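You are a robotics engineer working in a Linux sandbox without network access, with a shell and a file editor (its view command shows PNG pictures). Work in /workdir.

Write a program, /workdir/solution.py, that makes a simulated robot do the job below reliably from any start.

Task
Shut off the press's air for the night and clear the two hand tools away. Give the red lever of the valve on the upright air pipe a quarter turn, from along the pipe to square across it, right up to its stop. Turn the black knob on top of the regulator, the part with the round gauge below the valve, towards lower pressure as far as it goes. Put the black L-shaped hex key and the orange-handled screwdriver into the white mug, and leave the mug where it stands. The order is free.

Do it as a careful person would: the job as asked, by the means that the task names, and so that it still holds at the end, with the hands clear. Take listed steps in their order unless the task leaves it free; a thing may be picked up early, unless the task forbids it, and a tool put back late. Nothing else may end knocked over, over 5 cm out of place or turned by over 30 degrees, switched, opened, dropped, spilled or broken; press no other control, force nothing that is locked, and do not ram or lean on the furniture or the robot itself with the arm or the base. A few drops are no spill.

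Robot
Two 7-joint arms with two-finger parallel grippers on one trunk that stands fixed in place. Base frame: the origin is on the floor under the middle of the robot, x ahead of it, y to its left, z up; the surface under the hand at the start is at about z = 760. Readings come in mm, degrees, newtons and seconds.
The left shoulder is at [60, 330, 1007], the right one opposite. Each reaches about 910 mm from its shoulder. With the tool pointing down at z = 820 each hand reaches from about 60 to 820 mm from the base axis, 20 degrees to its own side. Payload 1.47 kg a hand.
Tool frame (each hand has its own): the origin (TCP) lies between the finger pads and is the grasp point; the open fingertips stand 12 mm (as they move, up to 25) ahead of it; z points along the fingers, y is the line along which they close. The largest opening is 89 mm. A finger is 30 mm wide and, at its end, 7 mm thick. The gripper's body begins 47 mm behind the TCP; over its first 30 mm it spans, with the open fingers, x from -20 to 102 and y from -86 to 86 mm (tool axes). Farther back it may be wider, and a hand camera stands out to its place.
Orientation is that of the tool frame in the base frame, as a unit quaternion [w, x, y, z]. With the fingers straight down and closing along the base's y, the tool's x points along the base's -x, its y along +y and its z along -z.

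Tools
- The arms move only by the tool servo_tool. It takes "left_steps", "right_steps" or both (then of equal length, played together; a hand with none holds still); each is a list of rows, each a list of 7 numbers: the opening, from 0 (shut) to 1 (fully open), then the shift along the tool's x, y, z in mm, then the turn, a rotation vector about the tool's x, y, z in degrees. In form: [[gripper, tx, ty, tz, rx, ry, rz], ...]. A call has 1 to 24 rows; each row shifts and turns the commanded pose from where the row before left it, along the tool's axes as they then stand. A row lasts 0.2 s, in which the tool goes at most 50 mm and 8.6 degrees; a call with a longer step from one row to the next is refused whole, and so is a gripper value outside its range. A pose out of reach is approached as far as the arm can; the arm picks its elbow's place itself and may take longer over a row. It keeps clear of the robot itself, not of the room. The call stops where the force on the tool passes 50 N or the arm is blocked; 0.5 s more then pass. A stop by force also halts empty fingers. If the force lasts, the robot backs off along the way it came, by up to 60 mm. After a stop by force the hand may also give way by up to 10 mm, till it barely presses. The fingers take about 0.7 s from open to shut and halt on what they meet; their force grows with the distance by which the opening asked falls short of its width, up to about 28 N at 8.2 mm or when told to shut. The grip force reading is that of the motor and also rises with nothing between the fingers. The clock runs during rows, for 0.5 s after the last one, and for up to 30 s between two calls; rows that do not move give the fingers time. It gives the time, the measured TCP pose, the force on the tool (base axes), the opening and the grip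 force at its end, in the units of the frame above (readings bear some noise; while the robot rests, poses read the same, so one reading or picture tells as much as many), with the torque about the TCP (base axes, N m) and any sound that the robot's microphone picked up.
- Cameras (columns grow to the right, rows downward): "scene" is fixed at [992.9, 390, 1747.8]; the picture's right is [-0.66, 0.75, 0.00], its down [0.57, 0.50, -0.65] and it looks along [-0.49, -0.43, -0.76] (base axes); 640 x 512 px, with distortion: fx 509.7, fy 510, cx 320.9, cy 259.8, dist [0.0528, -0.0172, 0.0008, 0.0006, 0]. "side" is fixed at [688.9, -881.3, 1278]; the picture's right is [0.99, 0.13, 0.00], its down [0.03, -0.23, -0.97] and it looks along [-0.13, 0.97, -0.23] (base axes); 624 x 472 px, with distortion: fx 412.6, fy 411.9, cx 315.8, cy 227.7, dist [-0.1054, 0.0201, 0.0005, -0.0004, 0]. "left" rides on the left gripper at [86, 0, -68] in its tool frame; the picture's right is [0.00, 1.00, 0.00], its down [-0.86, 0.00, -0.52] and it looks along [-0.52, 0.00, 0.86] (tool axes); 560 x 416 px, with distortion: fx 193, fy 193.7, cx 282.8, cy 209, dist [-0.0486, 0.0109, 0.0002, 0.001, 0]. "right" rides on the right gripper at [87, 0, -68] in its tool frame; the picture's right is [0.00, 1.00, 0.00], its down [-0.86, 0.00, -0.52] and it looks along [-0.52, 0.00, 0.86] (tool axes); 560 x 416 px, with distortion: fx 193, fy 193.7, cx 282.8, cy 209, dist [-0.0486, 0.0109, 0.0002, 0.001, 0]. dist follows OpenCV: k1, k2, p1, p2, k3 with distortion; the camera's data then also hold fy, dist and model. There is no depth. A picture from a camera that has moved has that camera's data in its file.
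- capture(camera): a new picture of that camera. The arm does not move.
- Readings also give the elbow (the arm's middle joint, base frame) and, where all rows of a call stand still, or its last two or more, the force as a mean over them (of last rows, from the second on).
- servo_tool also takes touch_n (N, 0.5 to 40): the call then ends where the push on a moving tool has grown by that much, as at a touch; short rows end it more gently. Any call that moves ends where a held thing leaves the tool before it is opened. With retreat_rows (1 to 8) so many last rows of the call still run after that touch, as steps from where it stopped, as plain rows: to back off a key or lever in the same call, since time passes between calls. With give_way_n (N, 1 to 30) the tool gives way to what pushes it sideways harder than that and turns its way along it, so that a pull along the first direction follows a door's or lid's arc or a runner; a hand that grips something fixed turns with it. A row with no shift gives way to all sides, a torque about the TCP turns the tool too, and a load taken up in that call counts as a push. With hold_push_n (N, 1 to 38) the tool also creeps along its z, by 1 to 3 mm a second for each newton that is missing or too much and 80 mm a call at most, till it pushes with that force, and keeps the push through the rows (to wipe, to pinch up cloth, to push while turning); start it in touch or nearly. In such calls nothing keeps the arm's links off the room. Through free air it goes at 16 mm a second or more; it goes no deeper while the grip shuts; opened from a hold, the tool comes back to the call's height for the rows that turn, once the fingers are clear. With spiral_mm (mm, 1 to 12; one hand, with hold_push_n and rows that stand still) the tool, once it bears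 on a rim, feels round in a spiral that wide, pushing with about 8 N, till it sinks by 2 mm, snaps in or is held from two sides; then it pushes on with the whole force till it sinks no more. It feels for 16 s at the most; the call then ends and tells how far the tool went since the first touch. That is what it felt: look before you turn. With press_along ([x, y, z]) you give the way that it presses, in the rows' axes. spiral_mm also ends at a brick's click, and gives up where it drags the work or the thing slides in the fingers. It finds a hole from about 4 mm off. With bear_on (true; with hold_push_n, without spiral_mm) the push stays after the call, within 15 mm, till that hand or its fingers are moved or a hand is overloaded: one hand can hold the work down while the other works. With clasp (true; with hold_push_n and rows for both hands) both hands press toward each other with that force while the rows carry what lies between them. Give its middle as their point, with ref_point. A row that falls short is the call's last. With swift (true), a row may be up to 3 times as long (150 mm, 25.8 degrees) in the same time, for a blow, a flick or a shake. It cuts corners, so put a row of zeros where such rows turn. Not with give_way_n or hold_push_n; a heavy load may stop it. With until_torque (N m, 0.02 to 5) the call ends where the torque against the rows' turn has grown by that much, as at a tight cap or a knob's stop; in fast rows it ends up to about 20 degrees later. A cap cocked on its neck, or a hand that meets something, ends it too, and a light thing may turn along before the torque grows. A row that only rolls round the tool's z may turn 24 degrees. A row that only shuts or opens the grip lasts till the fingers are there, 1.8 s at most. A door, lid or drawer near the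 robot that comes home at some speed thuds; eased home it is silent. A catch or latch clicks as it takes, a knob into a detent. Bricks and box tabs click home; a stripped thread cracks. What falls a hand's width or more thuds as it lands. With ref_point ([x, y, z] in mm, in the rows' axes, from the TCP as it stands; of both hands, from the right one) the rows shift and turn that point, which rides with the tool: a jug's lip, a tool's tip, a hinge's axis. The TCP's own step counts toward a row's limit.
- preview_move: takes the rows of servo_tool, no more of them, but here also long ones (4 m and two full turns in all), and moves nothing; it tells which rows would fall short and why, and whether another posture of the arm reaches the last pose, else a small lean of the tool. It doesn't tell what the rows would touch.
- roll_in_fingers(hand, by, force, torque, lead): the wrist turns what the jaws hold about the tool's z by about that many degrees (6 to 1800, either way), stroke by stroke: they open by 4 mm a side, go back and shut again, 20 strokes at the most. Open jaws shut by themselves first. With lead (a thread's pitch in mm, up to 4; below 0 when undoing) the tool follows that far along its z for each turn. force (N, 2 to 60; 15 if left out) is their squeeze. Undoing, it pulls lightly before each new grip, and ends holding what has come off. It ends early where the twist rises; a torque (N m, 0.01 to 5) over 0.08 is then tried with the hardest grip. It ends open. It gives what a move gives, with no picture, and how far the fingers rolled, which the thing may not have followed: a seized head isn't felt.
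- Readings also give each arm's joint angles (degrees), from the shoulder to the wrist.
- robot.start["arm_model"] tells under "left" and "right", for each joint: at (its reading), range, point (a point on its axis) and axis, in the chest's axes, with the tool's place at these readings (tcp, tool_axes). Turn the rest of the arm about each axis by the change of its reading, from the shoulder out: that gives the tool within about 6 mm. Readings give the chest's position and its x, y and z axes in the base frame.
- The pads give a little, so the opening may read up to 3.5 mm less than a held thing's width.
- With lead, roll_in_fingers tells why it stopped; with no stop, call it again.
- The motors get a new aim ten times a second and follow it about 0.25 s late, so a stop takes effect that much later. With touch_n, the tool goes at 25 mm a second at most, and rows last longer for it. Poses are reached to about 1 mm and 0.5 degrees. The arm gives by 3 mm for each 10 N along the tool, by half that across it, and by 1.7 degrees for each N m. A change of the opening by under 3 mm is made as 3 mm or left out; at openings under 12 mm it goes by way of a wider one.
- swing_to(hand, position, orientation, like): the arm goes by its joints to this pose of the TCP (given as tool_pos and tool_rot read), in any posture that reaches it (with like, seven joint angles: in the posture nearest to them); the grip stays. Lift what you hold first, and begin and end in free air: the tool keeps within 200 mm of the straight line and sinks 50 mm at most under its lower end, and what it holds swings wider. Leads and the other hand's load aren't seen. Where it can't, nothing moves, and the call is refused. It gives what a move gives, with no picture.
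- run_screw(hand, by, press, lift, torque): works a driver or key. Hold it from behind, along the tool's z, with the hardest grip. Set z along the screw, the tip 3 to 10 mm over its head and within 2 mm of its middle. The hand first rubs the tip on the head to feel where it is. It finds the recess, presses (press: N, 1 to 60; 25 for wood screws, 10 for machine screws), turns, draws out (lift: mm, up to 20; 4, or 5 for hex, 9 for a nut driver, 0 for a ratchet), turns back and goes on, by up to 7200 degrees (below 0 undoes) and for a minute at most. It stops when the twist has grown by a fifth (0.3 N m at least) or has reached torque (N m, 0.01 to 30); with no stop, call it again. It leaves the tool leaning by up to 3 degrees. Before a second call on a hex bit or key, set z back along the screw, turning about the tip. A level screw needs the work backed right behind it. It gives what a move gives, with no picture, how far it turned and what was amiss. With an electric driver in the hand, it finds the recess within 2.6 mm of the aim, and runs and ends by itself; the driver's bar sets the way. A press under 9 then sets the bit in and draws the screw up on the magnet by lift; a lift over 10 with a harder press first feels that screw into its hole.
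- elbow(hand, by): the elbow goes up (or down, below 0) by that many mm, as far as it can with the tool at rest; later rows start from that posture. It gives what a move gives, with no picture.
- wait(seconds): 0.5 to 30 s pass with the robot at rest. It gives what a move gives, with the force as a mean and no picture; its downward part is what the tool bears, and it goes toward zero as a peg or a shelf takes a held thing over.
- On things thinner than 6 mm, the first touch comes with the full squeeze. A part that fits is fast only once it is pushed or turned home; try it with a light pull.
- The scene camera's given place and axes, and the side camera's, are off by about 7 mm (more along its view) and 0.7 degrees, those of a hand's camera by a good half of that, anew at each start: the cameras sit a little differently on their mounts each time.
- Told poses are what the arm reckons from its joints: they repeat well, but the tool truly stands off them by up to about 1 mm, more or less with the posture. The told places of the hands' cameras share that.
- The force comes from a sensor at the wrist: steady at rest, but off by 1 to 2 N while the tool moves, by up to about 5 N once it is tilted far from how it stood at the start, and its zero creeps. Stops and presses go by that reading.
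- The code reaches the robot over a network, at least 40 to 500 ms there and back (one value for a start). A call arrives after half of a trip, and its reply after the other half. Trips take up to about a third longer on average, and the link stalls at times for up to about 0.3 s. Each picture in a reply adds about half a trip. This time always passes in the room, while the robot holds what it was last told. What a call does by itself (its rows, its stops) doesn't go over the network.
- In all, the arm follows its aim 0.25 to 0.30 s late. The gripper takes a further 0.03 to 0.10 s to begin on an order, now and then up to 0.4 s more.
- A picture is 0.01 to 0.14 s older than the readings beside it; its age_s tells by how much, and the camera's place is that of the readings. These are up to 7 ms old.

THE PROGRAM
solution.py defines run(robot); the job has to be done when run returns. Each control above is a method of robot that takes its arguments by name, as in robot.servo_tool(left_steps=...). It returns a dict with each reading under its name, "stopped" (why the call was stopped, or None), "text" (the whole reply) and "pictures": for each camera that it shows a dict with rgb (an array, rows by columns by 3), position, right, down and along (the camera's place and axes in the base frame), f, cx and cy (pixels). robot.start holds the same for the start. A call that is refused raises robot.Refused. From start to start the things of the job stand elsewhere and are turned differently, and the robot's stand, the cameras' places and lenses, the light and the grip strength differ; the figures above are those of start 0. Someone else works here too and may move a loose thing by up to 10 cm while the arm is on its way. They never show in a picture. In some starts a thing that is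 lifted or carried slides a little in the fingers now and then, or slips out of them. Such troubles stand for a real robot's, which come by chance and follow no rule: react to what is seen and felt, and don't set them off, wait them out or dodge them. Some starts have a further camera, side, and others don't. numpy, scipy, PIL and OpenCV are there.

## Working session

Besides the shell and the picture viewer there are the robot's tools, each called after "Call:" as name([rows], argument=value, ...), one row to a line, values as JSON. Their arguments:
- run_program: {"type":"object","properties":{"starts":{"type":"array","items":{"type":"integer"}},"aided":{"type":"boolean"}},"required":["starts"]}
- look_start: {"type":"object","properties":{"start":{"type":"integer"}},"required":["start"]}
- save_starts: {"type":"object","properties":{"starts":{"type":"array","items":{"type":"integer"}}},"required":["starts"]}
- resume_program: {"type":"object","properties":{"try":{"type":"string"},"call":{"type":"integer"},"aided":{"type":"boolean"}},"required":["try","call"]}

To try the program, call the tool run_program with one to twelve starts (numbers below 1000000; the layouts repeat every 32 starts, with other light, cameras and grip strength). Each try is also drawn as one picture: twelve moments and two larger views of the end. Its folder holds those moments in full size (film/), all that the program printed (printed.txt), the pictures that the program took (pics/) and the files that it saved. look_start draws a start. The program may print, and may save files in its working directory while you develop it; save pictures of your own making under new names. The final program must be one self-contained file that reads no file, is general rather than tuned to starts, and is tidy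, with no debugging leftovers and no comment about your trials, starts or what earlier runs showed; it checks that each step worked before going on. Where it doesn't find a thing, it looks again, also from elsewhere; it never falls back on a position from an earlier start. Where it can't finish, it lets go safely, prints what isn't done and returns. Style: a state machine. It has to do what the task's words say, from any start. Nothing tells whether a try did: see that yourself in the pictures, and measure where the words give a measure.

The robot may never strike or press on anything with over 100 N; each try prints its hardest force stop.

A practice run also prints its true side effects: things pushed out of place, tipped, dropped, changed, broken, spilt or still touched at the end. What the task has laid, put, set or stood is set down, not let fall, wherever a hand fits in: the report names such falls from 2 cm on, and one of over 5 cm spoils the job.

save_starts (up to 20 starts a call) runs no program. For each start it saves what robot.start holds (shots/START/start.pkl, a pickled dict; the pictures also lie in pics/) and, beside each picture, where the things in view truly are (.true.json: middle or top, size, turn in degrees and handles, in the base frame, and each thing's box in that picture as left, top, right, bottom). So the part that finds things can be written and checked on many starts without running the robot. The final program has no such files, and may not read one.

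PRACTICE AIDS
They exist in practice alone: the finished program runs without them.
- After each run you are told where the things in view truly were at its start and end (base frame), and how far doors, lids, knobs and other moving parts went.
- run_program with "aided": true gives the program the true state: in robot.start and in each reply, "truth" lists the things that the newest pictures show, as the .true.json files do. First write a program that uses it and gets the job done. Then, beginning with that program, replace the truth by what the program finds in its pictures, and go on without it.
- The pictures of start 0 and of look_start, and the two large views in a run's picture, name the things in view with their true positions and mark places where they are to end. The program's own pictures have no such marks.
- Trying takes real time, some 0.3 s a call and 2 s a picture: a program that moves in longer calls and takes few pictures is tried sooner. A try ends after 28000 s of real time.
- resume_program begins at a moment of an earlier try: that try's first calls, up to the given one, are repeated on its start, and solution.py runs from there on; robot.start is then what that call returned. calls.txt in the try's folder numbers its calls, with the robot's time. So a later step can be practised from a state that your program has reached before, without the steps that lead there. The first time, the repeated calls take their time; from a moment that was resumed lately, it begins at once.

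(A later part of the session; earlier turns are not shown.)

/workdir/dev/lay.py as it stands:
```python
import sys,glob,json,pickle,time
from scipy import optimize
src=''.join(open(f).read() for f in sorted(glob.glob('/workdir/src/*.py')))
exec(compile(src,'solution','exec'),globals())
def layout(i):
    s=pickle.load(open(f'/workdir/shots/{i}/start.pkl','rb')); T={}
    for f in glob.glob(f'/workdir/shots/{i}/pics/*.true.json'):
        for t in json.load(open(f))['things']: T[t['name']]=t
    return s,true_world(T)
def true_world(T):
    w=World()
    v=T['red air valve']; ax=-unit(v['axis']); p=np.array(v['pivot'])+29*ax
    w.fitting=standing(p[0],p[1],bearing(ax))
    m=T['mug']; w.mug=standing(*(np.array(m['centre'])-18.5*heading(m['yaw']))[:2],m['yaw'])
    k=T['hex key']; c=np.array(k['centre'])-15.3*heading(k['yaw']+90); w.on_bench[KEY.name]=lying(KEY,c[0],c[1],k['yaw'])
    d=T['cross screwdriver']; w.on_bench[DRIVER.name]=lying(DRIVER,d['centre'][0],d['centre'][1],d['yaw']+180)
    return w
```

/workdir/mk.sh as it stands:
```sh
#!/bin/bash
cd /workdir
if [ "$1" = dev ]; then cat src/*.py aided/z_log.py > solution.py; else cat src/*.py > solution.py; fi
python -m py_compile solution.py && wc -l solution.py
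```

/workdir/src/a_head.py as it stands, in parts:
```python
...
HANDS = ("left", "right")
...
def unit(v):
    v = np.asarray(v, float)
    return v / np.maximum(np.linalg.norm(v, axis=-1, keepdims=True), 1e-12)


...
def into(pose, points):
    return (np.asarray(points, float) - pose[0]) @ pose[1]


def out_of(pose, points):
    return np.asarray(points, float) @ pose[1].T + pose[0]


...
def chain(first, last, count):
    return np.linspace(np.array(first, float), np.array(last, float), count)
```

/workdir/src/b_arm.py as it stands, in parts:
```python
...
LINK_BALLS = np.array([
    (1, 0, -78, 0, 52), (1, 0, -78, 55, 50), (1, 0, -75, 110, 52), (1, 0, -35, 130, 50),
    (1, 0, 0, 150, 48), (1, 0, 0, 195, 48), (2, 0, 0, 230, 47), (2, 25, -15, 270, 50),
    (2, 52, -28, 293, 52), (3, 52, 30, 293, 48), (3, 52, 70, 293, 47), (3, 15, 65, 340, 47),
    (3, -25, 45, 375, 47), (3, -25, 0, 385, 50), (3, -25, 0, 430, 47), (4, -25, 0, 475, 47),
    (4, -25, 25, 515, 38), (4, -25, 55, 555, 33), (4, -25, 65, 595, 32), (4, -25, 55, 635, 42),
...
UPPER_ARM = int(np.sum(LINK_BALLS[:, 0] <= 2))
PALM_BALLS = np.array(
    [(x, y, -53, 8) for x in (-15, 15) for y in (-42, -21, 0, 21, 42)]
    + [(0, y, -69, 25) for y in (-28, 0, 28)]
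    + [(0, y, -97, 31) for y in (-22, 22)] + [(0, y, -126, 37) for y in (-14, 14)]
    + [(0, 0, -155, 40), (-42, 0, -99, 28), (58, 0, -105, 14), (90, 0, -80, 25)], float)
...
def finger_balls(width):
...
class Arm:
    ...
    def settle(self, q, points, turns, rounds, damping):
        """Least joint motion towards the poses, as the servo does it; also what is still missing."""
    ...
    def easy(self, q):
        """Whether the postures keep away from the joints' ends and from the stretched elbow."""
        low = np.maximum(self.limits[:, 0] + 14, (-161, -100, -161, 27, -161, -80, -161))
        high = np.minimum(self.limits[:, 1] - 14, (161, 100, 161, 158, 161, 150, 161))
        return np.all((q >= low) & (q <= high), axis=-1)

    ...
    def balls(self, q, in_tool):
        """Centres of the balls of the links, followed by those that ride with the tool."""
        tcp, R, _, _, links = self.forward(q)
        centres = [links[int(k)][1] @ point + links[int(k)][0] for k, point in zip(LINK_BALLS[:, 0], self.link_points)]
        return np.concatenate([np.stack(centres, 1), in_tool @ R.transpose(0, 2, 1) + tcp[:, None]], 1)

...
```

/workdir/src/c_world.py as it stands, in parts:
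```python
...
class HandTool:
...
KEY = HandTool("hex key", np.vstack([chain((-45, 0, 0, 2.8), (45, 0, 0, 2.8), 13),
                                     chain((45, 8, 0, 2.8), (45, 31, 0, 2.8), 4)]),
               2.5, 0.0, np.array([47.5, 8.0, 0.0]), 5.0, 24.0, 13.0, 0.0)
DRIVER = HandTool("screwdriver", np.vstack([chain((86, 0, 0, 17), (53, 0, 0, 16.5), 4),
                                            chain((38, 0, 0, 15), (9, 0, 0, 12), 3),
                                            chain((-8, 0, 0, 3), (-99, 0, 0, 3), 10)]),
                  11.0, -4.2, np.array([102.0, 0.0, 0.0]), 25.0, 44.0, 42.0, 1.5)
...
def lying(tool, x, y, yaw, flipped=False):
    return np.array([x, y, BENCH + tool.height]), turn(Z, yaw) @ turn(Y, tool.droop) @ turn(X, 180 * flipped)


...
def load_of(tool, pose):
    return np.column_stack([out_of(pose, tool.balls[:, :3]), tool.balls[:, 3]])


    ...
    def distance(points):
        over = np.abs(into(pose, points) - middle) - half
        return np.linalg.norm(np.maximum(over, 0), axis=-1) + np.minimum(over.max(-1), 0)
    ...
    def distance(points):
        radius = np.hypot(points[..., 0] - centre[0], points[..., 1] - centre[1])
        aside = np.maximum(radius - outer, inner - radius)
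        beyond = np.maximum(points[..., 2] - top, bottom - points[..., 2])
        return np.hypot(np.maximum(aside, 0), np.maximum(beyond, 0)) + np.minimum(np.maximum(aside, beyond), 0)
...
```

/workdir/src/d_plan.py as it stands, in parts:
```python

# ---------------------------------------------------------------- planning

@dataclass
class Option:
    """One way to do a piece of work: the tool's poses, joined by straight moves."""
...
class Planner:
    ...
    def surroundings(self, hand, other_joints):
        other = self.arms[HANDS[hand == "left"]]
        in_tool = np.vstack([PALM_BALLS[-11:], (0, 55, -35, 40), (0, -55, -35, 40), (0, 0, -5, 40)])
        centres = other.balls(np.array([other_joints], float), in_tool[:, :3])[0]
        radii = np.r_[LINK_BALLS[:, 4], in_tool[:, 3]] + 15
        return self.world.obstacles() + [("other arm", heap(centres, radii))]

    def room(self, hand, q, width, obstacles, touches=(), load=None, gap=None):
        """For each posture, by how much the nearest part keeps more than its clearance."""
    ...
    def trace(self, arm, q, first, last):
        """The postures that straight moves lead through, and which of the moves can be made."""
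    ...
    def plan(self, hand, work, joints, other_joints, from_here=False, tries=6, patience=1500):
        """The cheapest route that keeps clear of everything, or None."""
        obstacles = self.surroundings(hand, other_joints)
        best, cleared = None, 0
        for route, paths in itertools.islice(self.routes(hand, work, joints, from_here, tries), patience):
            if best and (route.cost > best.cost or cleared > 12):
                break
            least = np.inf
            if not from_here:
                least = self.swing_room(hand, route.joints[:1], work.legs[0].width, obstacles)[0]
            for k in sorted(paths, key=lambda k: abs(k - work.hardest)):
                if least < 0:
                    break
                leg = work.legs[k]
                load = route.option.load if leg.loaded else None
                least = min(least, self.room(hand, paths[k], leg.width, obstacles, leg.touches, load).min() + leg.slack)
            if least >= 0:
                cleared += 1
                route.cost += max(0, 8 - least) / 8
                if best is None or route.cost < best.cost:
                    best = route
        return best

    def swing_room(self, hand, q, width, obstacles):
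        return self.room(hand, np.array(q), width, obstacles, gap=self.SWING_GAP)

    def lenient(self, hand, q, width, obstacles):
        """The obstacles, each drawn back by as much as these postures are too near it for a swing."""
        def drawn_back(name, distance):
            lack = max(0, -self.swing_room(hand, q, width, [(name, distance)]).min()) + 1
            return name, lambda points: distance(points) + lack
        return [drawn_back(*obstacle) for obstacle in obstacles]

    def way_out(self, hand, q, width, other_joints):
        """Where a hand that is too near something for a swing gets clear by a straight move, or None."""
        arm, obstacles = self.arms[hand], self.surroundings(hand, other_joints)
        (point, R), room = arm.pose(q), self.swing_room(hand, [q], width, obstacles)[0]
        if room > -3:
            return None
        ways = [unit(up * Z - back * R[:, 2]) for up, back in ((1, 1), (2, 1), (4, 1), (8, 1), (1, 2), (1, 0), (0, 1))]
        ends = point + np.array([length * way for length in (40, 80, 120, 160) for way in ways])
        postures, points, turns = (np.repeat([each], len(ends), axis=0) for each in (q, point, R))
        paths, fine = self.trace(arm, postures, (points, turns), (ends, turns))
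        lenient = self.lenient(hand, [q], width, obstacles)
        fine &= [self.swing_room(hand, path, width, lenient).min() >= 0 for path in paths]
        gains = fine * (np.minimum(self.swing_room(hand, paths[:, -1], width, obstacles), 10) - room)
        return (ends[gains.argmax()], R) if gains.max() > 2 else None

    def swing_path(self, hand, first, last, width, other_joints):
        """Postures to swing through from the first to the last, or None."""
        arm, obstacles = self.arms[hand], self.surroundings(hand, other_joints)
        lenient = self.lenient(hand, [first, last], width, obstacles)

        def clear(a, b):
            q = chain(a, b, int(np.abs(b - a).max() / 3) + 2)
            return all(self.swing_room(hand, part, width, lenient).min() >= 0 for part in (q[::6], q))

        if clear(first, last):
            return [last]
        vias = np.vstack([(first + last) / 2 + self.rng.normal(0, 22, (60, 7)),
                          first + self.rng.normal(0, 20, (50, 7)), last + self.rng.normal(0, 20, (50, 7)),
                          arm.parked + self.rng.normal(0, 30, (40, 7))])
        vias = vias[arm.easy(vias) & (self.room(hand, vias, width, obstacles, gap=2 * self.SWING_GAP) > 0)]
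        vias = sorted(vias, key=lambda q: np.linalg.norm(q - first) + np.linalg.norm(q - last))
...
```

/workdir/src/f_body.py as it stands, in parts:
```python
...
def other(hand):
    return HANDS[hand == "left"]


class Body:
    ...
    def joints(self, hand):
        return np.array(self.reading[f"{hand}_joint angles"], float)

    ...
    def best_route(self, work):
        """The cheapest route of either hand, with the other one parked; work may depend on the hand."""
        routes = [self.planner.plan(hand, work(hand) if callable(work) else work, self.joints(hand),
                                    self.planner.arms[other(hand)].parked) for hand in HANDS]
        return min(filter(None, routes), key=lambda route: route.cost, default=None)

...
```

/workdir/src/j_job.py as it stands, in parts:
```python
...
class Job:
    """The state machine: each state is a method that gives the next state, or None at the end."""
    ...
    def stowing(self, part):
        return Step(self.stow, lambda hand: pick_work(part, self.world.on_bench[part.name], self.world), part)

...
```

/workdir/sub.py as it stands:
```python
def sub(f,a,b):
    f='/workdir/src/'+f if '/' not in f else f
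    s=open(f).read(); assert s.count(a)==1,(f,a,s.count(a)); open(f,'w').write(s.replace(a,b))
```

```bash
cd /workdir && export OMP_NUM_THREADS=1 && python - <<'EOF'
s=open('src/d_plan.py').read()
i=s.index('    def swing_room(self')
s=s[:i]+'''    def swing_room(self, hand, q, width, obstacles):
        return self.room(hand, q, width, obstacles, gap=self.SWING_GAP)

    def lenient(self, hand, q, width, obstacles, gap):
        """The obstacles, each drawn back by as much as these postures already lack of that gap."""
        def drawn_back(name, distance):
            lack = max(0, -self.room(hand, q, width, [(name, distance)], gap=gap).min()) + 1
            return name, lambda points: distance(points) + lack
        return [drawn_back(*obstacle) for obstacle in obstacles]

    def way_out(self, hand, q, width, other_joints):
        """Where a hand that is too near something in the room for a swing gets clear by a straight move, or None."""
        arm, obstacles, in_room = self.arms[hand], self.surroundings(hand, other_joints), self.world.obstacles()
        in_room = [(name, distance) for name, distance in in_room if name != "robot"]
        (point, R), room = arm.pose(q), self.swing_room(hand, q[None], width, in_room)[0]
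        if room > -3:
            return None
        ways = [unit(up * Z - back * R[:, 2]) for up, back in ((1, 1), (2, 1), (4, 1), (8, 1), (1, 2), (1, 0), (0, 1))]
        ends = point + np.array([length * way for length in (40, 80, 120, 160) for way in ways])
        postures, points, turns = (np.repeat([each], len(ends), axis=0) for each in (q, point, R))
        paths, fine = self.trace(arm, postures, (points, turns), (ends, turns))
        lenient = self.lenient(hand, q[None], width, obstacles, self.PALM_GAP)
        fine &= [self.room(hand, path, width, lenient, gap=self.PALM_GAP).min() >= 0 for path in paths]
        gains = fine * (np.minimum(self.swing_room(hand, paths[:, -1], width, in_room), 10) - room)
        return (ends[gains.argmax()], R) if gains.max() > 2 else None

    def swing_path(self, hand, first, last, width, other_joints):
        """Postures to swing through from the first to the last, or None.

        Paths grow from both ends through random postures till they meet, at first only through roomy ones.
        """
        arm, obstacles = self.arms[hand], self.surroundings(hand, other_joints)
        lenient = self.lenient(hand, np.array([first, last]), width, obstacles, self.SWING_GAP)

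        def clear(a, b):
            q = chain(a, b, int(np.abs(b - a).max() / 3) + 2)
            return all(self.swing_room(hand, part, width, lenient).min() >= 0 for part in (q[::6], q))

        def link(paths, via):
            nearest = sorted(paths[1:], key=lambda path: np.linalg.norm(path[-1] - via))[:2]
            return next((path + [via] for path in paths[:1] + nearest if clear(path[-1], via)), None)

        if clear(first, last):
            return [last]
        trees = [[first]], [[last]]
        for spread, among, gap in ((20, obstacles, 2 * self.SWING_GAP),) + ((12, lenient, self.SWING_GAP),) * 4:
            centres = [(first + last) / 2, arm.parked] * 2 + [first, last] * 2
            centres += [tree[k][-1] for tree in trees for k in self.rng.integers(len(tree), size=3)]
            vias = np.repeat(centres, 15, axis=0) + self.rng.normal(0, spread, (15 * len(centres), 7))
            vias = vias[arm.easy(vias) & (self.room(hand, vias, width, among, gap=gap) > 0)]
            for via in sorted(vias, key=lambda q: np.linalg.norm(q - first) + np.linalg.norm(q - last)):
                leaving, arriving = links = [link(tree, via) for tree in trees]
                if leaving and arriving:
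                    return leaving[1:] + arriving[-2::-1]
                for tree, path in zip(trees, links):
                    tree += [path] if path else []
        return None
'''
open('src/d_plan.py','w').write(s)
EOF
./mk.sh dev; cd dev; cat > swsim.py <<'EOF'
"""swings after each planned step: swsim.py first last"""
from lay import *
np.set_printoptions(suppress=True,linewidth=200)
def scatter(w,rng):
    w.on_bench.clear()
    for tool in (DRIVER,KEY):
        while True:
            p=out_of(w.fitting,(rng.uniform(-600,-130),rng.uniform(-350,110),0))
            pose=lying(tool,p[0],p[1],rng.uniform(0,360),tool is KEY and rng.random()<0.3); b=load_of(tool,pose); q=into(w.fitting,b[:,:3])
            if q[:,0].min()>-625 and q[:,1].max()<145 and q[:,0].max()<20 and min((d(b[:,:3])-b[:,3]).min() for n,d in w.obstacles() if n!='bench')>8: break
        w.on_bench[tool.name]=pose
cases=[]
for i in range(int(sys.argv[1]),int(sys.argv[2])):
    s,w0=layout(i%32)
    class R: start=s
    job=Job(R); w=job.world; w.fitting,w.mug,w.lever=w0.fitting,w0.mug,90; w.on_bench.update(w0.on_bench)
    scatter(w,np.random.default_rng(i)); w.on_bench.pop(KEY.name); job.planner.whim=1.0
    for h in HANDS:
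        r=job.planner.plan(h,job.stowing(DRIVER).work(h),job.planner.arms[h].parked,job.planner.arms[other(h)].parked)
        if r: cases.append((i%32,h,r.joints[-1]))
pickle.dump(cases,open(f'/tmp/sw_{sys.argv[1]}.pkl','wb')); print(len(cases))
EOF
(python swsim.py 0 48 &  python swsim.py 48 96; wait)
```

```text
1935 solution.py
79
85
```

```bash
cd /workdir/dev && export OMP_NUM_THREADS=1 && cat > swtest.py <<'EOF'
from lay import *
np.set_printoptions(suppress=True,linewidth=200)
cases=pickle.load(open(f'/tmp/sw_{sys.argv[1]}.pkl','rb'))
if sys.argv[1]=='0': cases=[(1045%32,'right',np.array([50.5, 23.4, 40.7, 123.5, -58.9, 113.1, -22.7])),(1047%32,'right',np.array([81.9, 16.1, 1.4, 125.1, -65.9, 80.6, -38.2])),(1027%32,'right',np.array([60.3, 28.5, 25.1, 127.4, -81.7, 101.6, -23.8]))]+cases
out=[]
for i,h,q in cases:
    s,w=layout(i); w.lever=90; w.on_bench.clear(); w.in_mug[DRIVER.name]=(np.zeros(3),88*Z)
    P=Planner(s,w); arm=P.arms[h]; oq=P.arms[other(h)].parked; t=time.time()
    direct=P.swing_path(h,q,arm.parked,42,oq); t1=time.time()-t
    o=P.way_out(h,q,42,oq); q2=q
    if o:
        p,R=arm.pose(q); q2=P.trace(arm,q[None],(p[None],R[None]),(o[0][None],R[None]))[0][0,-1]
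    t=time.time(); path=P.swing_path(h,q2,arm.parked,42,oq); t2=time.time()-t
    real=[ob for ob in P.surroundings(h,oq)]
    out.append((len(direct or []),t1,bool(o),len(path or []),t2))
    if not path or not direct or len(path)>3: print(i,h,q.round(),np.array(out[-1]).round(2),o and (o[0]-arm.pose(q)[0]).round())
out=np.array(out); print(len(out),'direct fails',(out[:,0]==0).sum(),'outs',out[:,2].sum(),'fails',(out[:,3]==0).sum(),'lens',np.bincount(out[:,3].astype(int)),'time',out[:,[1,4]].mean(0),out[:,[1,4]].max(0))
EOF
(python swtest.py 0 &  python swtest.py 48; wait)
```

```text
23 right [ 73.  22.  14. 123. -71.  89. -33.] [0.   4.52 1.   0.   5.78] [-22.   8.  32.]
3 left [ 63.  32.  22. 121. -82. 101. -27.] [0.   3.79 1.   2.   0.06] [  0.   0. 160.]
85 direct fails 2 outs 85.0 fails 1 lens [ 1 73 10  1] time [0.27738258 0.11401637] [4.79101014 5.78374076]
21 right [ 50.  23.  41. 124. -59. 113. -23.] [0.   3.9  1.   2.   0.65] [-14.  12.  78.]
23 right [ 82.  16.   1. 125. -66.  81. -38.] [0.   4.71 1.   2.   3.66] [-27.  10.  28.]
24 left [ 40.  37.  49. 127. -67. 121. -12.] [4.   0.8  1.   0.   7.71] [-41. -35.  59.]
26 right [ 70.  28.  19. 126. -94.  92. -27.] [0.   4.24 1.   2.   0.1 ] [  0.   0. 160.]
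82 direct fails 3 outs 81.0 fails 1 lens [ 1 67 14] time [0.2560999  0.18159335] [4.71489   7.7131474]
```

```bash
cd /workdir/dev && export OMP_NUM_THREADS=1 && cat > t6.py <<'EOF'
from lay import *
np.set_printoptions(suppress=True,linewidth=200)
for st,h,q in ((23,'right',[ 73,22,14,123,-71,89,-33]),(24,'left',[40,37,49,127,-67,121,-12])):
    s,w=layout(st%32); w.lever=90; w.on_bench.clear(); w.in_mug[DRIVER.name]=(np.zeros(3),88*Z)
    P=Planner(s,w); arm=P.arms[h]; q=np.array([q],float); oq=P.arms[other(h)].parked
    obs=P.surroundings(h,oq)
    def show(q):
        in_tool=np.vstack([PALM_BALLS,finger_balls(42)]); c=arm.balls(q,in_tool[:,:3]); rad=np.r_[LINK_BALLS[:,4],in_tool[:,3]]; o=[]
        for n,d in obs:
            g=(d(c)-rad)[0][UPPER_ARM:]; i=g.argmin()+UPPER_ARM
            if g.min()<40: o.append(f'{n} {g.min():.0f} b{i-len(LINK_BALLS)}')
        return o
    p,R=arm.pose(q[0]); print(p.round(),R[:,2].round(2),R[:,0].round(2),w.mug[0])
    for up in (0,30,60,90,120,160):
        qq,m=arm.settle(q,(p+up*Z)[None],R[None],10,1e-4)
        print(up,qq.round(),show(qq),P.swing_path(h,qq[0],arm.parked,42,oq) is not None)
    for k in range(4):
        o=P.way_out(h,q[0],42,oq); p,R=arm.pose(q[0])
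        if o: q=P.trace(arm,q,(p[None],R[None]),(o[0][None],R[None]))[0][:,-1]
        print('loop',o and (o[0]-p).round(),show(q),P.swing_path(h,q[0],arm.parked,42,oq) is not None)
EOF
python t6.py
```

```text
[310.  54. 895.] [ 0.9  -0.32 -0.29] [-0.27  0.09 -0.96] [397.4836207   20.39882425   0.        ]
0 [[ 73.  22.  14. 123. -71.  89. -33.]] ['robot 24 b-11', 'mug 37 b37', 'mug -14 b35', 'other arm 22 b-7'] False
30 [[ 73.  18.  14. 123. -70.  90. -37.]] ['robot 21 b-11', 'mug -14 b35', 'other arm 22 b-7'] False
60 [[ 73.  14.  15. 123. -69.  91. -40.]] ['robot 20 b-11', 'mug -14 b35', 'other arm 13 b-3'] True
90 [[ 72.  11.  15. 123. -69.  92. -44.]] ['robot 19 b-11', 'mug -6 b23', 'other arm 6 b-3'] True
120 [[ 72.   8.  16. 122. -68.  93. -48.]] ['robot 19 b-11', 'mug 24 b23', 'other arm -2 b-3'] True
160 [[ 72.   4.  16. 120. -68.  95. -53.]] ['robot 19 b-6', 'other arm -1 b-3'] True
loop [-16.   6.  78.] ['robot 7 b-11', 'mug 6 b36', 'other arm 6 b-3'] False
loop None ['robot 7 b-11', 'mug 6 b36', 'other arm 6 b-3'] False
loop None ['robot 7 b-11', 'mug 6 b36', 'other arm 6 b-3'] True
loop None ['robot 7 b-11', 'mug 6 b36', 'other arm 6 b-3'] False
[292.  73. 884.] [ 0.77  0.64 -0.08] [-0.07 -0.04 -1.  ] [365.47003359 130.83989711   0.        ]
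0 [[ 40.  37.  49. 127. -67. 121. -12.]] ['bench 16 b20', 'robot 29 b-6', 'mug 38 b37', 'mug -12 b35'] True
30 [[ 38.  32.  52. 128. -66. 121. -16.]] ['robot 25 b-6', 'mug -12 b35'] True
60 [[ 36.  27.  55. 129. -65. 121. -20.]] ['robot 20 b-6', 'mug -12 b35'] True
90 [[ 33.  21.  58. 129. -64. 121. -25.]] ['robot 15 b-6', 'mug -11 b37'] True
120 [[ 30.  15.  60. 129. -63. 120. -30.]] ['robot 10 b-6', 'mug 17 b37'] True
160 [[ 26.   7.  64. 129. -62. 118. -38.]] ['robot 3 b-6'] True
loop [-42. -35.  59.] ['robot 11 b-6', 'other arm 8 b-7'] True
loop None ['robot 11 b-6', 'other arm 8 b-7'] True
loop None ['robot 11 b-6', 'other arm 8 b-7'] True
loop None ['robot 11 b-6', 'other arm 8 b-7'] True
```

```bash
cd /workdir && export OMP_NUM_THREADS=1 && python - <<'EOF'
from sub import sub
sub('d_plan.py','''        """The obstacles, each drawn back by as much as these postures already lack of that gap."""
        def drawn_back(name, distance):
            lack = max(0, -self.room(hand, q, width, [(name, distance)], gap=gap).min()) + 1
            return name, lambda points: distance(points) + lack
''','''        """The obstacles, each drawn back by as much as these postures already lack of that gap.

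        The robot keeps clear of itself, so postures that begin or end near it may come a little nearer still.
        """
        def drawn_back(name, distance):
            room = self.room(hand, q, width, [(name, distance)], gap=gap).min()
            lack = max(0, 20 * (name in ITSELF) - room) + 1
            return name, lambda points: distance(points) + lack
''')
sub('d_plan.py','''        arm, obstacles, in_room = self.arms[hand], self.surroundings(hand, other_joints), self.world.obstacles()
        in_room = [(name, distance) for name, distance in in_room if name != "robot"]
''','''        arm, obstacles = self.arms[hand], self.surroundings(hand, other_joints)
        in_room = [(name, distance) for name, distance in obstacles if name not in ITSELF]
''')
sub('d_plan.py','''@dataclass
class Option:''','''ITSELF = ("robot", "other arm")      # the obstacles that are not part of the room


@dataclass
class Option:''')
sub('d_plan.py','''planning

ITSELF''','''planning

ITSELF''')
sub('d_plan.py','''        for spread, among, gap in ((20, obstacles, 2 * self.SWING_GAP),) + ((12, lenient, self.SWING_GAP),) * 4:
''','''        for spread in (20, 12, 6, 12, 6, 20, 12):
            among, gap = (obstacles, 2 * self.SWING_GAP) if spread == 20 else (lenient, self.SWING_GAP)
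''')
EOF
./mk.sh dev; cd dev; (python swtest.py 0 &  python swtest.py 48; wait); python t6.py
```

```text
1943 solution.py
85 direct fails 0 outs 85.0 fails 0 lens [ 0 73 11  1] time [0.21431095 0.07189509] [3.39904594 1.56589532]
82 direct fails 0 outs 81.0 fails 0 lens [ 0 69 13] time [0.2501508  0.10298455] [4.63764262 3.90661669]
[310.  54. 895.] [ 0.9  -0.32 -0.29] [-0.27  0.09 -0.96] [397.4836207   20.39882425   0.        ]
0 [[ 73.  22.  14. 123. -71.  89. -33.]] ['robot 24 b-11', 'mug 37 b37', 'mug -14 b35', 'other arm 22 b-7'] True
30 [[ 73.  18.  14. 123. -70.  90. -37.]] ['robot 21 b-11', 'mug -14 b35', 'other arm 22 b-7'] True
60 [[ 73.  14.  15. 123. -69.  91. -40.]] ['robot 20 b-11', 'mug -14 b35', 'other arm 13 b-3'] True
90 [[ 72.  11.  15. 123. -69.  92. -44.]] ['robot 19 b-11', 'mug -6 b23', 'other arm 6 b-3'] True
120 [[ 72.   8.  16. 122. -68.  93. -48.]] ['robot 19 b-11', 'mug 24 b23', 'other arm -2 b-3'] True
160 [[ 72.   4.  16. 120. -68.  95. -53.]] ['robot 19 b-6', 'other arm -1 b-3'] True
loop [-23.   8.  32.] ['robot 5 b-11', 'mug 9 b35', 'other arm 7 b-7'] True
loop [-23.   8.  32.] ['robot -12 b-11', 'mug 32 b35', 'other arm 0 b-7'] True
loop None ['robot -12 b-11', 'mug 32 b35', 'other arm 0 b-7'] True
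loop None ['robot -12 b-11', 'mug 32 b35', 'other arm 0 b-7'] True
[292.  73. 884.] [ 0.77  0.64 -0.08] [-0.07 -0.04 -1.  ] [365.47003359 130.83989711   0.        ]
0 [[ 40.  37.  49. 127. -67. 121. -12.]] ['bench 16 b20', 'robot 29 b-6', 'mug 38 b37', 'mug -12 b35'] True
30 [[ 38.  32.  52. 128. -66. 121. -16.]] ['robot 25 b-6', 'mug -12 b35'] True
60 [[ 36.  27.  55. 129. -65. 121. -20.]] ['robot 20 b-6', 'mug -12 b35'] True
90 [[ 33.  21.  58. 129. -64. 121. -25.]] ['robot 15 b-6', 'mug -11 b37'] True
120 [[ 30.  15.  60. 129. -63. 120. -30.]] ['robot 10 b-6', 'mug 17 b37'] True
160 [[ 26.   7.  64. 129. -62. 118. -38.]] ['robot 3 b-6'] True
loop [-42. -35.  59.] ['robot 11 b-6', 'other arm 8 b-7'] True
loop None ['robot 11 b-6', 'other arm 8 b-7'] True
loop None ['robot 11 b-6', 'other arm 8 b-7'] True
loop None ['robot 11 b-6', 'other arm 8 b-7'] True
```

```bash
cd /workdir && export OMP_NUM_THREADS=1 && python - <<'EOF'
from sub import sub
sub('d_plan.py','''        """The obstacles, each drawn back by as much as these postures already lack of that gap.

        The robot keeps clear of itself, so postures that begin or end near it may come a little nearer still.
        """
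        def drawn_back(name, distance):
            room = self.room(hand, q, width, [(name, distance)], gap=gap).min()
            lack = max(0, 20 * (name in ITSELF) - room) + 1
            return name, lambda points: distance(points) + lack
''','''        """The obstacles, each drawn back by as much as these postures already lack of that gap.

        The robot keeps clear of itself, so a way that begins or ends near it may come nearer still.
        """
        def drawn_back(name, distance):
            room = self.room(hand, q, width, [(name, distance)], gap=0).min()
            lack = gap + 1 - min(gap, room, room / 3 if name in ITSELF else gap)
            return name, lambda points: distance(points) + lack
''')
EOF
./mk.sh dev; cd dev; (python swtest.py 0 &  python swtest.py 48; wait); python t6.py | grep -v "^[0-9]*0 "
```

```text
1943 solution.py
23 right [ 73.  22.  14. 123. -71.  89. -33.] [3.   4.13 1.   6.   6.93] [-22.   8.  32.]
28 right [ 37.  40.  49. 124. -94. 115. -26.] [3.   0.83 1.   5.   1.69] [-51.  19.  59.]
85 direct fails 0 outs 85.0 fails 0 lens [ 0 73 10  0  0  1  1] time [0.16437463 0.13158823] [4.12919044 6.92955017]
23 right [ 82.  16.   1. 125. -66.  81. -38.] [4.   5.67 1.   5.   3.91] [-27.  10.  28.]
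82 direct fails 0 outs 81.0 fails 0 lens [ 0 67 14  0  0  1] time [0.21534421 0.12834524] [5.66894174 4.59605527]
[310.  54. 895.] [ 0.9  -0.32 -0.29] [-0.27  0.09 -0.96] [397.4836207   20.39882425   0.        ]
loop [-16.   6.  78.] ['robot 7 b-11', 'mug 6 b36', 'other arm 6 b-3'] True
loop None ['robot 7 b-11', 'mug 6 b36', 'other arm 6 b-3'] True
loop None ['robot 7 b-11', 'mug 6 b36', 'other arm 6 b-3'] True
loop None ['robot 7 b-11', 'mug 6 b36', 'other arm 6 b-3'] True
[292.  73. 884.] [ 0.77  0.64 -0.08] [-0.07 -0.04 -1.  ] [365.47003359 130.83989711   0.        ]
loop [-42. -35.  59.] ['robot 11 b-6', 'other arm 8 b-7'] True
loop None ['robot 11 b-6', 'other arm 8 b-7'] True
loop None ['robot 11 b-6', 'other arm 8 b-7'] True
loop None ['robot 11 b-6', 'other arm 8 b-7'] True
```

```bash
cd /workdir && export OMP_NUM_THREADS=1 && cat > dev/swsim2.py <<'EOF'
from lay import *
exec(open('swsim.py').read().split('cases=[]')[0])
D=[];C=[];t=time.time()
for i in range(int(sys.argv[1]),int(sys.argv[2])):
    s,w0=layout(i%32)
    class R: start=s
    job=Job(R); w=job.world; w.fitting,w.mug,w.lever=w0.fitting,w0.mug,90; w.on_bench.update(w0.on_bench)
    scatter(w,np.random.default_rng(i)); w.on_bench.pop(KEY.name); P=job.planner
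    r=job.body.best_route(job.stowing(DRIVER).work)
    if r:
        me=[o for o in P.surroundings(r.hand,P.arms[other(r.hand)].parked) if o[0] in ITSELF]
        D.append(P.room(r.hand,r.joints[-1:],42,me,gap=0)[0]); C.append(r.option.cost)
print(np.sort(D).round()[:24],len(D),np.mean(C).round(2),round(time.time()-t))
EOF
cd dev; (python swsim2.py 0 48 & python swsim2.py 48 96; wait); cd ..; python - <<'EOF'
from sub import sub
sub('d_plan.py','''                route.cost += max(0, 8 - least) / 8
''','''                cramped = -self.room(hand, route.joints[-1:], work.legs[-1].width, itself, gap=60)[0]
                route.cost += max(0, 8 - least) / 8 + max(0, cramped) / 15
''')
sub('d_plan.py','''        best, cleared = None, 0
''','''        itself = [(name, distance) for name, distance in obstacles if name in ITSELF]
        best, cleared = None, 0
''')
EOF
cd dev; (python swsim2.py 0 48 & python swsim2.py 48 96; wait)
```

```text
[ 23.  39.  70.  73. 107. 107. 170. 171. 171. 172. 172. 172. 172. 174. 175. 176. 178. 179. 180. 180. 182. 183. 184. 184.] 48 1.14 269
[ 20.  23.  28.  31.  53.  61. 153. 161. 167. 170. 170. 170. 171. 171. 171. 172. 172. 180. 180. 181. 181. 181. 184. 184.] 44 1.01 282
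Still running in the background as job /tmp/bash_jobs.1000/7cea41856766 (pid 13524).
```

```bash
cat /tmp/bash_jobs.1000/7cea41856766/stdout /tmp/bash_jobs.1000/7cea41856766/stderr; cd /workdir; ./mk.sh dev; grep -A40 "Setback in 'stow': the hex key slipped" runs/044_start1052/printed.txt | cut -c1-170 | head -70
```

```text
[ 23.  39.  70.  73. 107. 107. 170. 171. 171. 172. 172. 172. 172. 174. 175. 176. 178. 179. 180. 180. 182. 183. 184. 184.] 48 1.14 269
[ 20.  23.  28.  31.  53.  61. 153. 161. 167. 170. 170. 170. 171. 171. 171. 172. 172. 180. 180. 181. 181. 181. 184. 184.] 44 1.01 282
[ 39.  70.  73. 107. 107. 170. 171. 171. 172. 172. 172. 172. 174. 175. 176. 178. 179. 180. 180. 182. 183. 184. 184. 184.] 48 1.14 340
[ 60.  61.  69.  79. 129. 153. 161. 167. 170. 170. 170. 171. 171. 171. 172. 172. 180. 180. 181. 181. 181. 184. 184. 185.] 44 1.0 344
1945 solution.py
Setback in 'stow': the hex key slipped out of the fingers.
#142 t=223 cpu=28 RECOVER 
     #143 t=224 r n1 [550.2, 10.4, 910.5] F [0.0, 0.0, 0.1] w 19.9   
     #144 t=225 r n4 [563.7, -9.1, 987.3] F [-0.2, 0.0, 0.1] w 19.9   
#144 t=225 cpu=28 SURVEY 
   picture 14 left
   find mug 0.83 [450.  -5.   0.]
   noted mug [450.4  -4.6  63.   -0. ] err [-1.5 -0.  -1.   0. ]
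   orange_in_mug [0.0]
   streak_in_mug [192, 0.03999999910593033]
   find screwdriver 0.90 [565. -56. 261.]
   noted screwdriver [564.8 -55.5 -99.4  -4.2] err [-2.2 -1.5 -0.4  0. ]
   find hex key 0.75 [561.  17.  11.]
   noted hex key [560.6  17.   11.4  -0. ] err [ -0.2  -2.   -0.6 -15.3]
#151 t=235 cpu=29 CHOOSE 
#151 t=235 cpu=55 APPROACH hex key fetch screwdriver left n7 cost 2.9
   picture 15 left
   find screwdriver 0.84 [567. -57. 260.]
   noted screwdriver [566.8 -56.6 -99.7  -4.2] err [-0.2 -2.6 -0.7  0. ]
   find hex key 0.75 [562.  15.  11.]
   noted hex key [561.7  15.3  10.6  -0. ] err [  0.8  -3.7  -1.4 -15.3]
#154 t=266 cpu=57 FETCH hex key fetch screwdriver left n7 cost 3.4
     #155 t=269 l n1 [569.2, -25.6, 855.4] F [-0.6, 0.0, 0.2] w 25.6   
     #156 t=271 l n2 [572.2, -26.8, 821.9] F [-0.7, 0.2, 0.4] w 25.6   
     #157 t=273 l n1 [572.1, -27.5, 789.7] F [-0.5, 0.3, 0.1] w 25.6   
     #158 t=274 l n3 [572.1, -27.3, 785.3] F [-0.3, 0.2, 0.1] w 25.6  stopped in row 3 (left hand): the force on the tool changed by as much as w 
     #159 t=276 l n1 [572.3, -27.4, 785.3] F [-0.4, 0.5, 1.6] w 25.6   
     #160 t=277 l n1 [571.5, -26.8, 785.0] F [-0.7, 0.3, 2.4] w 6.0   
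     #161 t=282 l n24 [561.1, 181.1, 829.5] F [-0.2, 0.5, -1.2] w 6.0   
        true hex key [528.0, 153.0, 762.0] 118.0 0
        true cross screwdriver [556.0, 155.0, 820.0] 81.0 1
     #162 t=285 l n8 [543.7, 232.6, 786.9] F [-0.5, 0.3, 3.5] w 6.0   
        true cross screwdriver [539.0, 206.0, 778.0] 81.0 4
     #163 t=286 l n1 [543.0, 232.1, 785.3] F [0.0, 1.2, 2.0] w 25.9   
     #164 t=287 l n3 [542.4, 232.1, 874.3] F [-0.4, 0.4, -0.1] w 25.9   
     #165 t=288 l n1 [542.7, 232.1, 874.6] F [-0.4, 0.4, 0.0] w 88.3   
   picture 16 left
   find screwdriver 0.82 [537. 199. 259.]
   noted screwdriver [ 537.5  199.3 -100.6   -4.2] err [-0.5 -6.7 -0.6  0. ]
   find hex key 0.22 [560. 127. 293.]
#166 t=288 cpu=58 CHOOSE 
```

Call:
run_program(starts=[1045,1047,1079,1111,1080,1082,1084,1077,1059,1074,1069,1087], aided=true)

```text
start 1045: the program ran to its end; ended at 392 s after 191 calls; force stops 0; side effects: none; picture: runs/045_start1045/film.png
truly, at the start (base frame, mm): red air valve middle [821.0, 50.0, 1179.0], turned to 0.0 degrees (shut 90.0, open 0.0); pressure knob middle [850.0, -45.0, 971.0], turned to 200.0 degrees (shut 0.0, open 320.0); hex key middle [767.0, 31.0, 762.0], turned 48.0 degrees; mug middle [373.0, -91.0, 807.0], turned 40.0 degrees; cross screwdriver middle [531.0, -249.0, 775.0], turned -126.0 degrees
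truly, at the end (base frame, mm): red air valve middle [821.0, 104.0, 1125.0], turned to 90.0 degrees (shut 90.0, open 0.0); pressure knob middle [850.0, -45.0, 971.0], turned to -0.0 degrees (shut 0.0, open 320.0); hex key middle [380.0, -109.0, 814.0], turned -158.0 degrees; mug middle [373.0, -91.0, 807.0], turned 40.0 degrees; cross screwdriver middle [356.0, -79.0, 862.0], turned 93.0 degrees
truly, parts that move: red air valve turns from 90 (shut) to 0 (open) degrees: 0 at the start, 0 to 90 on the way, 90 at the end; pressure knob turns from 0 (shut) to 320 (open) degrees: 200 at the start, -0 to 200 on the way, -0 at the end; gauge needle turns from 0 (shut) to 270 (open) degrees: 135 at the start, 1.1 to 135 on the way, 1.1 at the end

start 1047: the program ran to its end; ended at 380 s after 192 calls; force stops 0; side effects: none; picture: runs/045_start1047/film.png
truly, at the start (base frame, mm): red air valve middle [821.0, 50.0, 1179.0], turned to 0.0 degrees (shut 90.0, open 0.0); pressure knob middle [850.0, -45.0, 971.0], turned to 200.0 degrees (shut 0.0, open 320.0); hex key middle [661.0, 161.0, 762.0], turned -117.0 degrees; mug middle [381.0, 12.0, 807.0], turned -153.0 degrees; cross screwdriver middle [748.0, -88.0, 775.0], turned -151.0 degrees
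truly, at the end (base frame, mm): red air valve middle [821.0, 104.0, 1125.0], turned to 90.0 degrees (shut 90.0, open 0.0); pressure knob middle [850.0, -45.0, 971.0], turned to -0.0 degrees (shut 0.0, open 320.0); hex key middle [411.0, 3.0, 814.0], turned 126.0 degrees; mug middle [381.0, 12.0, 807.0], turned -153.0 degrees; cross screwdriver middle [392.0, 43.0, 865.0], turned 89.0 degrees
truly, parts that move: red air valve turns from 90 (shut) to 0 (open) degrees: 0 at the start, 0 to 90 on the way, 90 at the end; pressure knob turns from 0 (shut) to 320 (open) degrees: 200 at the start, -0 to 200 on the way, -0 at the end; gauge needle turns from 0 (shut) to 270 (open) degrees: 1.1 at the start, 1.1 to 1.1 on the way, 1.1 at the end

start 1079: the program ran to its end; ended at 586 s after 276 calls; force stops 0; side effects: none; picture: runs/045_start1079/film.png
truly, at the start (base frame, mm): red air valve middle [821.0, 50.0, 1179.0], turned to 0.0 degrees (shut 90.0, open 0.0); pressure knob middle [850.0, -45.0, 971.0], turned to 200.0 degrees (shut 0.0, open 320.0); hex key middle [661.0, 161.0, 762.0], turned -117.0 degrees; mug middle [381.0, 12.0, 807.0], turned -153.0 degrees; cross screwdriver middle [748.0, -88.0, 775.0], turned -151.0 degrees
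truly, at the end (base frame, mm): red air valve middle [821.0, 104.0, 1125.0], turned to 90.0 degrees (shut 90.0, open 0.0); pressure knob middle [850.0, -45.0, 971.0], turned to -0.0 degrees (shut 0.0, open 320.0); hex key middle [408.0, 2.0, 813.0], turned 127.0 degrees; mug middle [381.0, 12.0, 807.0], turned -152.0 degrees; cross screwdriver middle [385.0, 40.0, 867.0], turned 102.0 degrees
truly, parts that move: red air valve turns from 90 (shut) to 0 (open) degrees: 0 at the start, 0 to 90 on the way, 90 at the end; pressure knob turns from 0 (shut) to 320 (open) degrees: 200 at the start, 0 to 200 on the way, -0 at the end; gauge needle turns from 0 (shut) to 270 (open) degrees: 135 at the start, 1.1 to 135 on the way, 1.1 at the end

start 1111: the program ran to its end; ended at 541 s after 272 calls; force stops 0; side effects: none; picture: runs/045_start1111/film.png
truly, at the start (base frame, mm): red air valve middle [821.0, 50.0, 1179.0], turned to 0.0 degrees (shut 90.0, open 0.0); pressure knob middle [850.0, -45.0, 971.0], turned to 200.0 degrees (shut 0.0, open 320.0); hex key middle [661.0, 161.0, 762.0], turned -117.0 degrees; mug middle [381.0, 12.0, 807.0], turned -153.0 degrees; cross screwdriver middle [748.0, -88.0, 775.0], turned -151.0 degrees
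truly, at the end (base frame, mm): red air valve middle [821.0, 104.0, 1125.0], turned to 90.0 degrees (shut 90.0, open 0.0); pressure knob middle [850.0, -45.0, 971.0], turned to -0.0 degrees (shut 0.0, open 320.0); hex key middle [403.0, 37.0, 813.0], turned -98.0 degrees; mug middle [381.0, 12.0, 807.0], turned -153.0 degrees; cross screwdriver middle [381.0, 38.0, 864.0], turned 123.0 degrees
truly, parts that move: red air valve turns from 90 (shut) to 0 (open) degrees: 0 at the start, 0 to 90 on the way, 90 at the end; pressure knob turns from 0 (shut) to 320 (open) degrees: 200 at the start, -0 to 200 on the way, -0 at the end; gauge needle turns from 0 (shut) to 270 (open) degrees: 135 at the start, 1.1 to 135 on the way, 1.1 at the end

start 1080: the program ran to its end; ended at 355 s after 194 calls; force stops 0; side effects: none; picture: runs/045_start1080/film.png
truly, at the start (base frame, mm): red air valve middle [821.0, 100.0, 1179.0], turned to 0.0 degrees (shut 90.0, open 0.0); pressure knob middle [850.0, 5.0, 971.0], turned to 200.0 degrees (shut 0.0, open 320.0); hex key middle [546.0, 135.0, 762.0], turned 9.0 degrees; mug middle [369.0, 150.0, 807.0], turned 79.0 degrees; cross screwdriver middle [698.0, 129.0, 775.0], turned -39.0 degrees
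truly, at the end (base frame, mm): red air valve middle [821.0, 154.0, 1125.0], turned to 90.0 degrees (shut 90.0, open 0.0); pressure knob middle [850.0, 5.0, 971.0], turned to -0.0 degrees (shut 0.0, open 320.0); hex key middle [379.0, 147.0, 813.0], turned -112.0 degrees; mug middle [369.0, 150.0, 807.0], turned 79.0 degrees; cross screwdriver middle [376.0, 120.0, 868.0], turned 35.0 degrees
truly, parts that move: red air valve turns from 90 (shut) to 0 (open) degrees: 0 at the start, 0 to 90 on the way, 90 at the end; pressure knob turns from 0 (shut) to 320 (open) degrees: 200 at the start, -0 to 200 on the way, -0 at the end; gauge needle turns from 0 (shut) to 270 (open) degrees: 1.1 at the start, 1.1 to 1.1 on the way, 1.1 at the end

start 1082: the program ran to its end; ended at 386 s after 229 calls; force stops 0; side effects: none; picture: runs/045_start1082/film.png
truly, at the start (base frame, mm): red air valve middle [871.0, 200.0, 1179.0], turned to 0.0 degrees (shut 90.0, open 0.0); pressure knob middle [900.0, 105.0, 971.0], turned to 200.0 degrees (shut 0.0, open 320.0); hex key middle [608.0, -5.0, 762.0], turned 43.0 degrees; mug middle [400.0, 90.0, 807.0], turned -114.0 degrees; cross screwdriver middle [799.0, 7.0, 775.0], turned -36.0 degrees
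truly, at the end (base frame, mm): red air valve middle [871.0, 254.0, 1125.0], turned to 90.0 degrees (shut 90.0, open 0.0); pressure knob middle [900.0, 105.0, 971.0], turned to -0.0 degrees (shut 0.0, open 320.0); hex key middle [413.0, 126.0, 814.0], turned -103.0 degrees; mug middle [400.0, 90.0, 807.0], turned -114.0 degrees; cross screwdriver middle [388.0, 93.0, 865.0], turned -164.0 degrees
truly, parts that move: red air valve turns from 90 (shut) to 0 (open) degrees: 0 at the start, 0 to 90 on the way, 90 at the end; pressure knob turns from 0 (shut) to 320 (open) degrees: 200 at the start, -0 to 200 on the way, -0 at the end; gauge needle turns from 0 (shut) to 270 (open) degrees: 135 at the start, 1.1 to 135 on the way, 1.1 at the end

start 1084: the program ran to its end; ended at 393 s after 232 calls; force stops 0; side effects: none; picture: runs/045_start1084/film.png
truly, at the start (base frame, mm): red air valve middle [871.0, 200.0, 1179.0], turned to 0.0 degrees (shut 90.0, open 0.0); pressure knob middle [900.0, 105.0, 971.0], turned to 200.0 degrees (shut 0.0, open 320.0); hex key middle [799.0, 91.0, 762.0], turned -20.0 degrees; mug middle [460.0, 12.0, 807.0], turned 64.0 degrees; cross screwdriver middle [567.0, -54.0, 775.0], turned 80.0 degrees
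truly, at the end (base frame, mm): red air valve middle [871.0, 254.0, 1125.0], turned to 90.0 degrees (shut 90.0, open 0.0); pressure knob middle [900.0, 105.0, 971.0], turned to -0.0 degrees (shut 0.0, open 320.0); hex key middle [438.0, 12.0, 814.0], turned -17.0 degrees; mug middle [459.0, 13.0, 807.0], turned 65.0 degrees; cross screwdriver middle [432.0, 10.0, 862.0], turned 140.0 degrees
truly, parts that move: red air valve turns from 90 (shut) to 0 (open) degrees: 0 at the start, 0 to 90 on the way, 90 at the end; pressure knob turns from 0 (shut) to 320 (open) degrees: 200 at the start, -0 to 200 on the way, -0 at the end; gauge needle turns from 0 (shut) to 270 (open) degrees: 135 at the start, 1.1 to 135 on the way, 1.1 at the end

start 1077: the program ran to its end; ended at 394 s after 201 calls; force stops 0; side effects: none; picture: runs/045_start1077/film.png
truly, at the start (base frame, mm): red air valve middle [821.0, 50.0, 1179.0], turned to 0.0 degrees (shut 90.0, open 0.0); pressure knob middle [850.0, -45.0, 971.0], turned to 200.0 degrees (shut 0.0, open 320.0); hex key middle [767.0, 31.0, 762.0], turned 48.0 degrees; mug middle [373.0, -91.0, 807.0], turned 40.0 degrees; cross screwdriver middle [531.0, -249.0, 775.0], turned -126.0 degrees
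truly, at the end (base frame, mm): red air valve middle [821.0, 104.0, 1125.0], turned to 90.0 degrees (shut 90.0, open 0.0); pressure knob middle [850.0, -45.0, 971.0], turned to -0.0 degrees (shut 0.0, open 320.0); hex key middle [374.0, -111.0, 814.0], turned -174.0 degrees; mug middle [373.0, -91.0, 807.0], turned 40.0 degrees; cross screwdriver middle [361.0, -125.0, 865.0], turned -63.0 degrees
truly, parts that move: red air valve turns from 90 (shut) to 0 (open) degrees: 0 at the start, 0 to 90 on the way, 90 at the end; pressure knob turns from 0 (shut) to 320 (open) degrees: 200 at the start, -0 to 200 on the way, -0 at the end; gauge needle turns from 0 (shut) to 270 (open) degrees: 1.1 at the start, 1.1 to 1.1 on the way, 1.1 at the end

start 1059: the program ran to its end; ended at 302 s after 173 calls; force stops 0; side effects: none; picture: runs/045_start1059/film.png
truly, at the start (base frame, mm): red air valve middle [821.0, 50.0, 1179.0], turned to 0.0 degrees (shut 90.0, open 0.0); pressure knob middle [850.0, -45.0, 971.0], turned to 200.0 degrees (shut 0.0, open 320.0); hex key middle [652.0, 10.0, 762.0], turned -175.0 degrees; mug middle [448.0, 3.0, 807.0], turned 45.0 degrees; cross screwdriver middle [436.0, -329.0, 775.0], turned -87.0 degrees
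truly, at the end (base frame, mm): red air valve middle [821.0, 104.0, 1125.0], turned to 90.0 degrees (shut 90.0, open 0.0); pressure knob middle [850.0, -45.0, 971.0], turned to -0.0 degrees (shut 0.0, open 320.0); hex key middle [440.0, -36.0, 814.0], turned 114.0 degrees; mug middle [447.0, 1.0, 807.0], turned 48.0 degrees; cross screwdriver middle [458.0, -20.0, 862.0], turned -28.0 degrees
truly, parts that move: red air valve turns from 90 (shut) to 0 (open) degrees: 0 at the start, 0 to 90 on the way, 90 at the end; pressure knob turns from 0 (shut) to 320 (open) degrees: 200 at the start, -0 to 200 on the way, -0 at the end; gauge needle turns from 0 (shut) to 270 (open) degrees: 1.1 at the start, 1.1 to 1.1 on the way, 1.1 at the end

start 1074: the program ran to its end; ended at 368 s after 194 calls; force stops 0; side effects: none; picture: runs/045_start1074/film.png
truly, at the start (base frame, mm): red air valve middle [871.0, 100.0, 1179.0], turned to 0.0 degrees (shut 90.0, open 0.0); pressure knob middle [900.0, 5.0, 971.0], turned to 200.0 degrees (shut 0.0, open 320.0); hex key middle [768.0, -167.0, 762.0], turned 30.0 degrees; mug middle [323.0, 70.0, 807.0], turned 37.0 degrees; cross screwdriver middle [421.0, -137.0, 775.0], turned 29.0 degrees
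truly, at the end (base frame, mm): red air valve middle [871.0, 154.0, 1125.0], turned to 90.0 degrees (shut 90.0, open 0.0); pressure knob middle [900.0, 5.0, 971.0], turned to 0.0 degrees (shut 0.0, open 320.0); hex key middle [294.0, 62.0, 814.0], turned -17.0 degrees; mug middle [323.0, 70.0, 807.0], turned 37.0 degrees; cross screwdriver middle [286.0, 66.0, 862.0], turned 172.0 degrees
truly, parts that move: red air valve turns from 90 (shut) to 0 (open) degrees: 0 at the start, 0 to 90 on the way, 90 at the end; pressure knob turns from 0 (shut) to 320 (open) degrees: 200 at the start, -0 to 200.1 on the way, 0 at the end; gauge needle turns from 0 (shut) to 270 (open) degrees: 135 at the start, 1.1 to 135 on the way, 1.1 at the end

start 1069: the program ran to its end; ended at 354 s after 173 calls; force stops 0; side effects: none; picture: runs/045_start1069/film.png
truly, at the start (base frame, mm): red air valve middle [821.0, 50.0, 1179.0], turned to 0.0 degrees (shut 90.0, open 0.0); pressure knob middle [850.0, -45.0, 971.0], turned to 200.0 degrees (shut 0.0, open 320.0); hex key middle [661.0, -28.0, 762.0], turned 156.0 degrees; mug middle [315.0, -184.0, 807.0], turned -108.0 degrees; cross screwdriver middle [499.0, -1.0, 775.0], turned 84.0 degrees
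truly, at the end (base frame, mm): red air valve middle [821.0, 104.0, 1125.0], turned to 90.0 degrees (shut 90.0, open 0.0); pressure knob middle [850.0, -45.0, 971.0], turned to -0.0 degrees (shut 0.0, open 320.0); hex key middle [301.0, -169.0, 813.0], turned 41.0 degrees; mug middle [315.0, -184.0, 807.0], turned -108.0 degrees; cross screwdriver middle [315.0, -189.0, 864.0], turned -118.0 degrees
truly, parts that move: red air valve turns from 90 (shut) to 0 (open) degrees: 0 at the start, 0 to 90 on the way, 90 at the end; pressure knob turns from 0 (shut) to 320 (open) degrees: 200 at the start, -0 to 200 on the way, -0 at the end; gauge needle turns from 0 (shut) to 270 (open) degrees: 1.1 at the start, 1.1 to 1.1 on the way, 1.1 at the end

start 1087: the program ran to its end; ended at 519 s after 274 calls; force stops 0; side effects: none; picture: runs/045_start1087/film.png
truly, at the start (base frame, mm): red air valve middle [821.0, 50.0, 1179.0], turned to 0.0 degrees (shut 90.0, open 0.0); pressure knob middle [850.0, -45.0, 971.0], turned to 200.0 degrees (shut 0.0, open 320.0); hex key middle [590.0, -324.0, 762.0], turned -177.0 degrees; mug middle [412.0, -273.0, 807.0], turned -167.0 degrees; cross screwdriver middle [723.0, -198.0, 775.0], turned -96.0 degrees
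truly, at the end (base frame, mm): red air valve middle [821.0, 104.0, 1125.0], turned to 90.0 degrees (shut 90.0, open 0.0); pressure knob middle [850.0, -45.0, 971.0], turned to -0.0 degrees (shut 0.0, open 320.0); hex key middle [436.0, -290.0, 814.0], turned 127.0 degrees; mug middle [412.0, -273.0, 807.0], turned -167.0 degrees; cross screwdriver middle [430.0, -293.0, 862.0], turned -79.0 degrees
truly, parts that move: red air valve turns from 90 (shut) to 0 (open) degrees: 0 at the start, 0 to 90 on the way, 90 at the end; pressure knob turns from 0 (shut) to 320 (open) degrees: 200 at the start, -0 to 200 on the way, -0 at the end; gauge needle turns from 0 (shut) to 270 (open) degrees: 1.1 at the start, 1.1 to 1.1 on the way, 1.1 at the end
```

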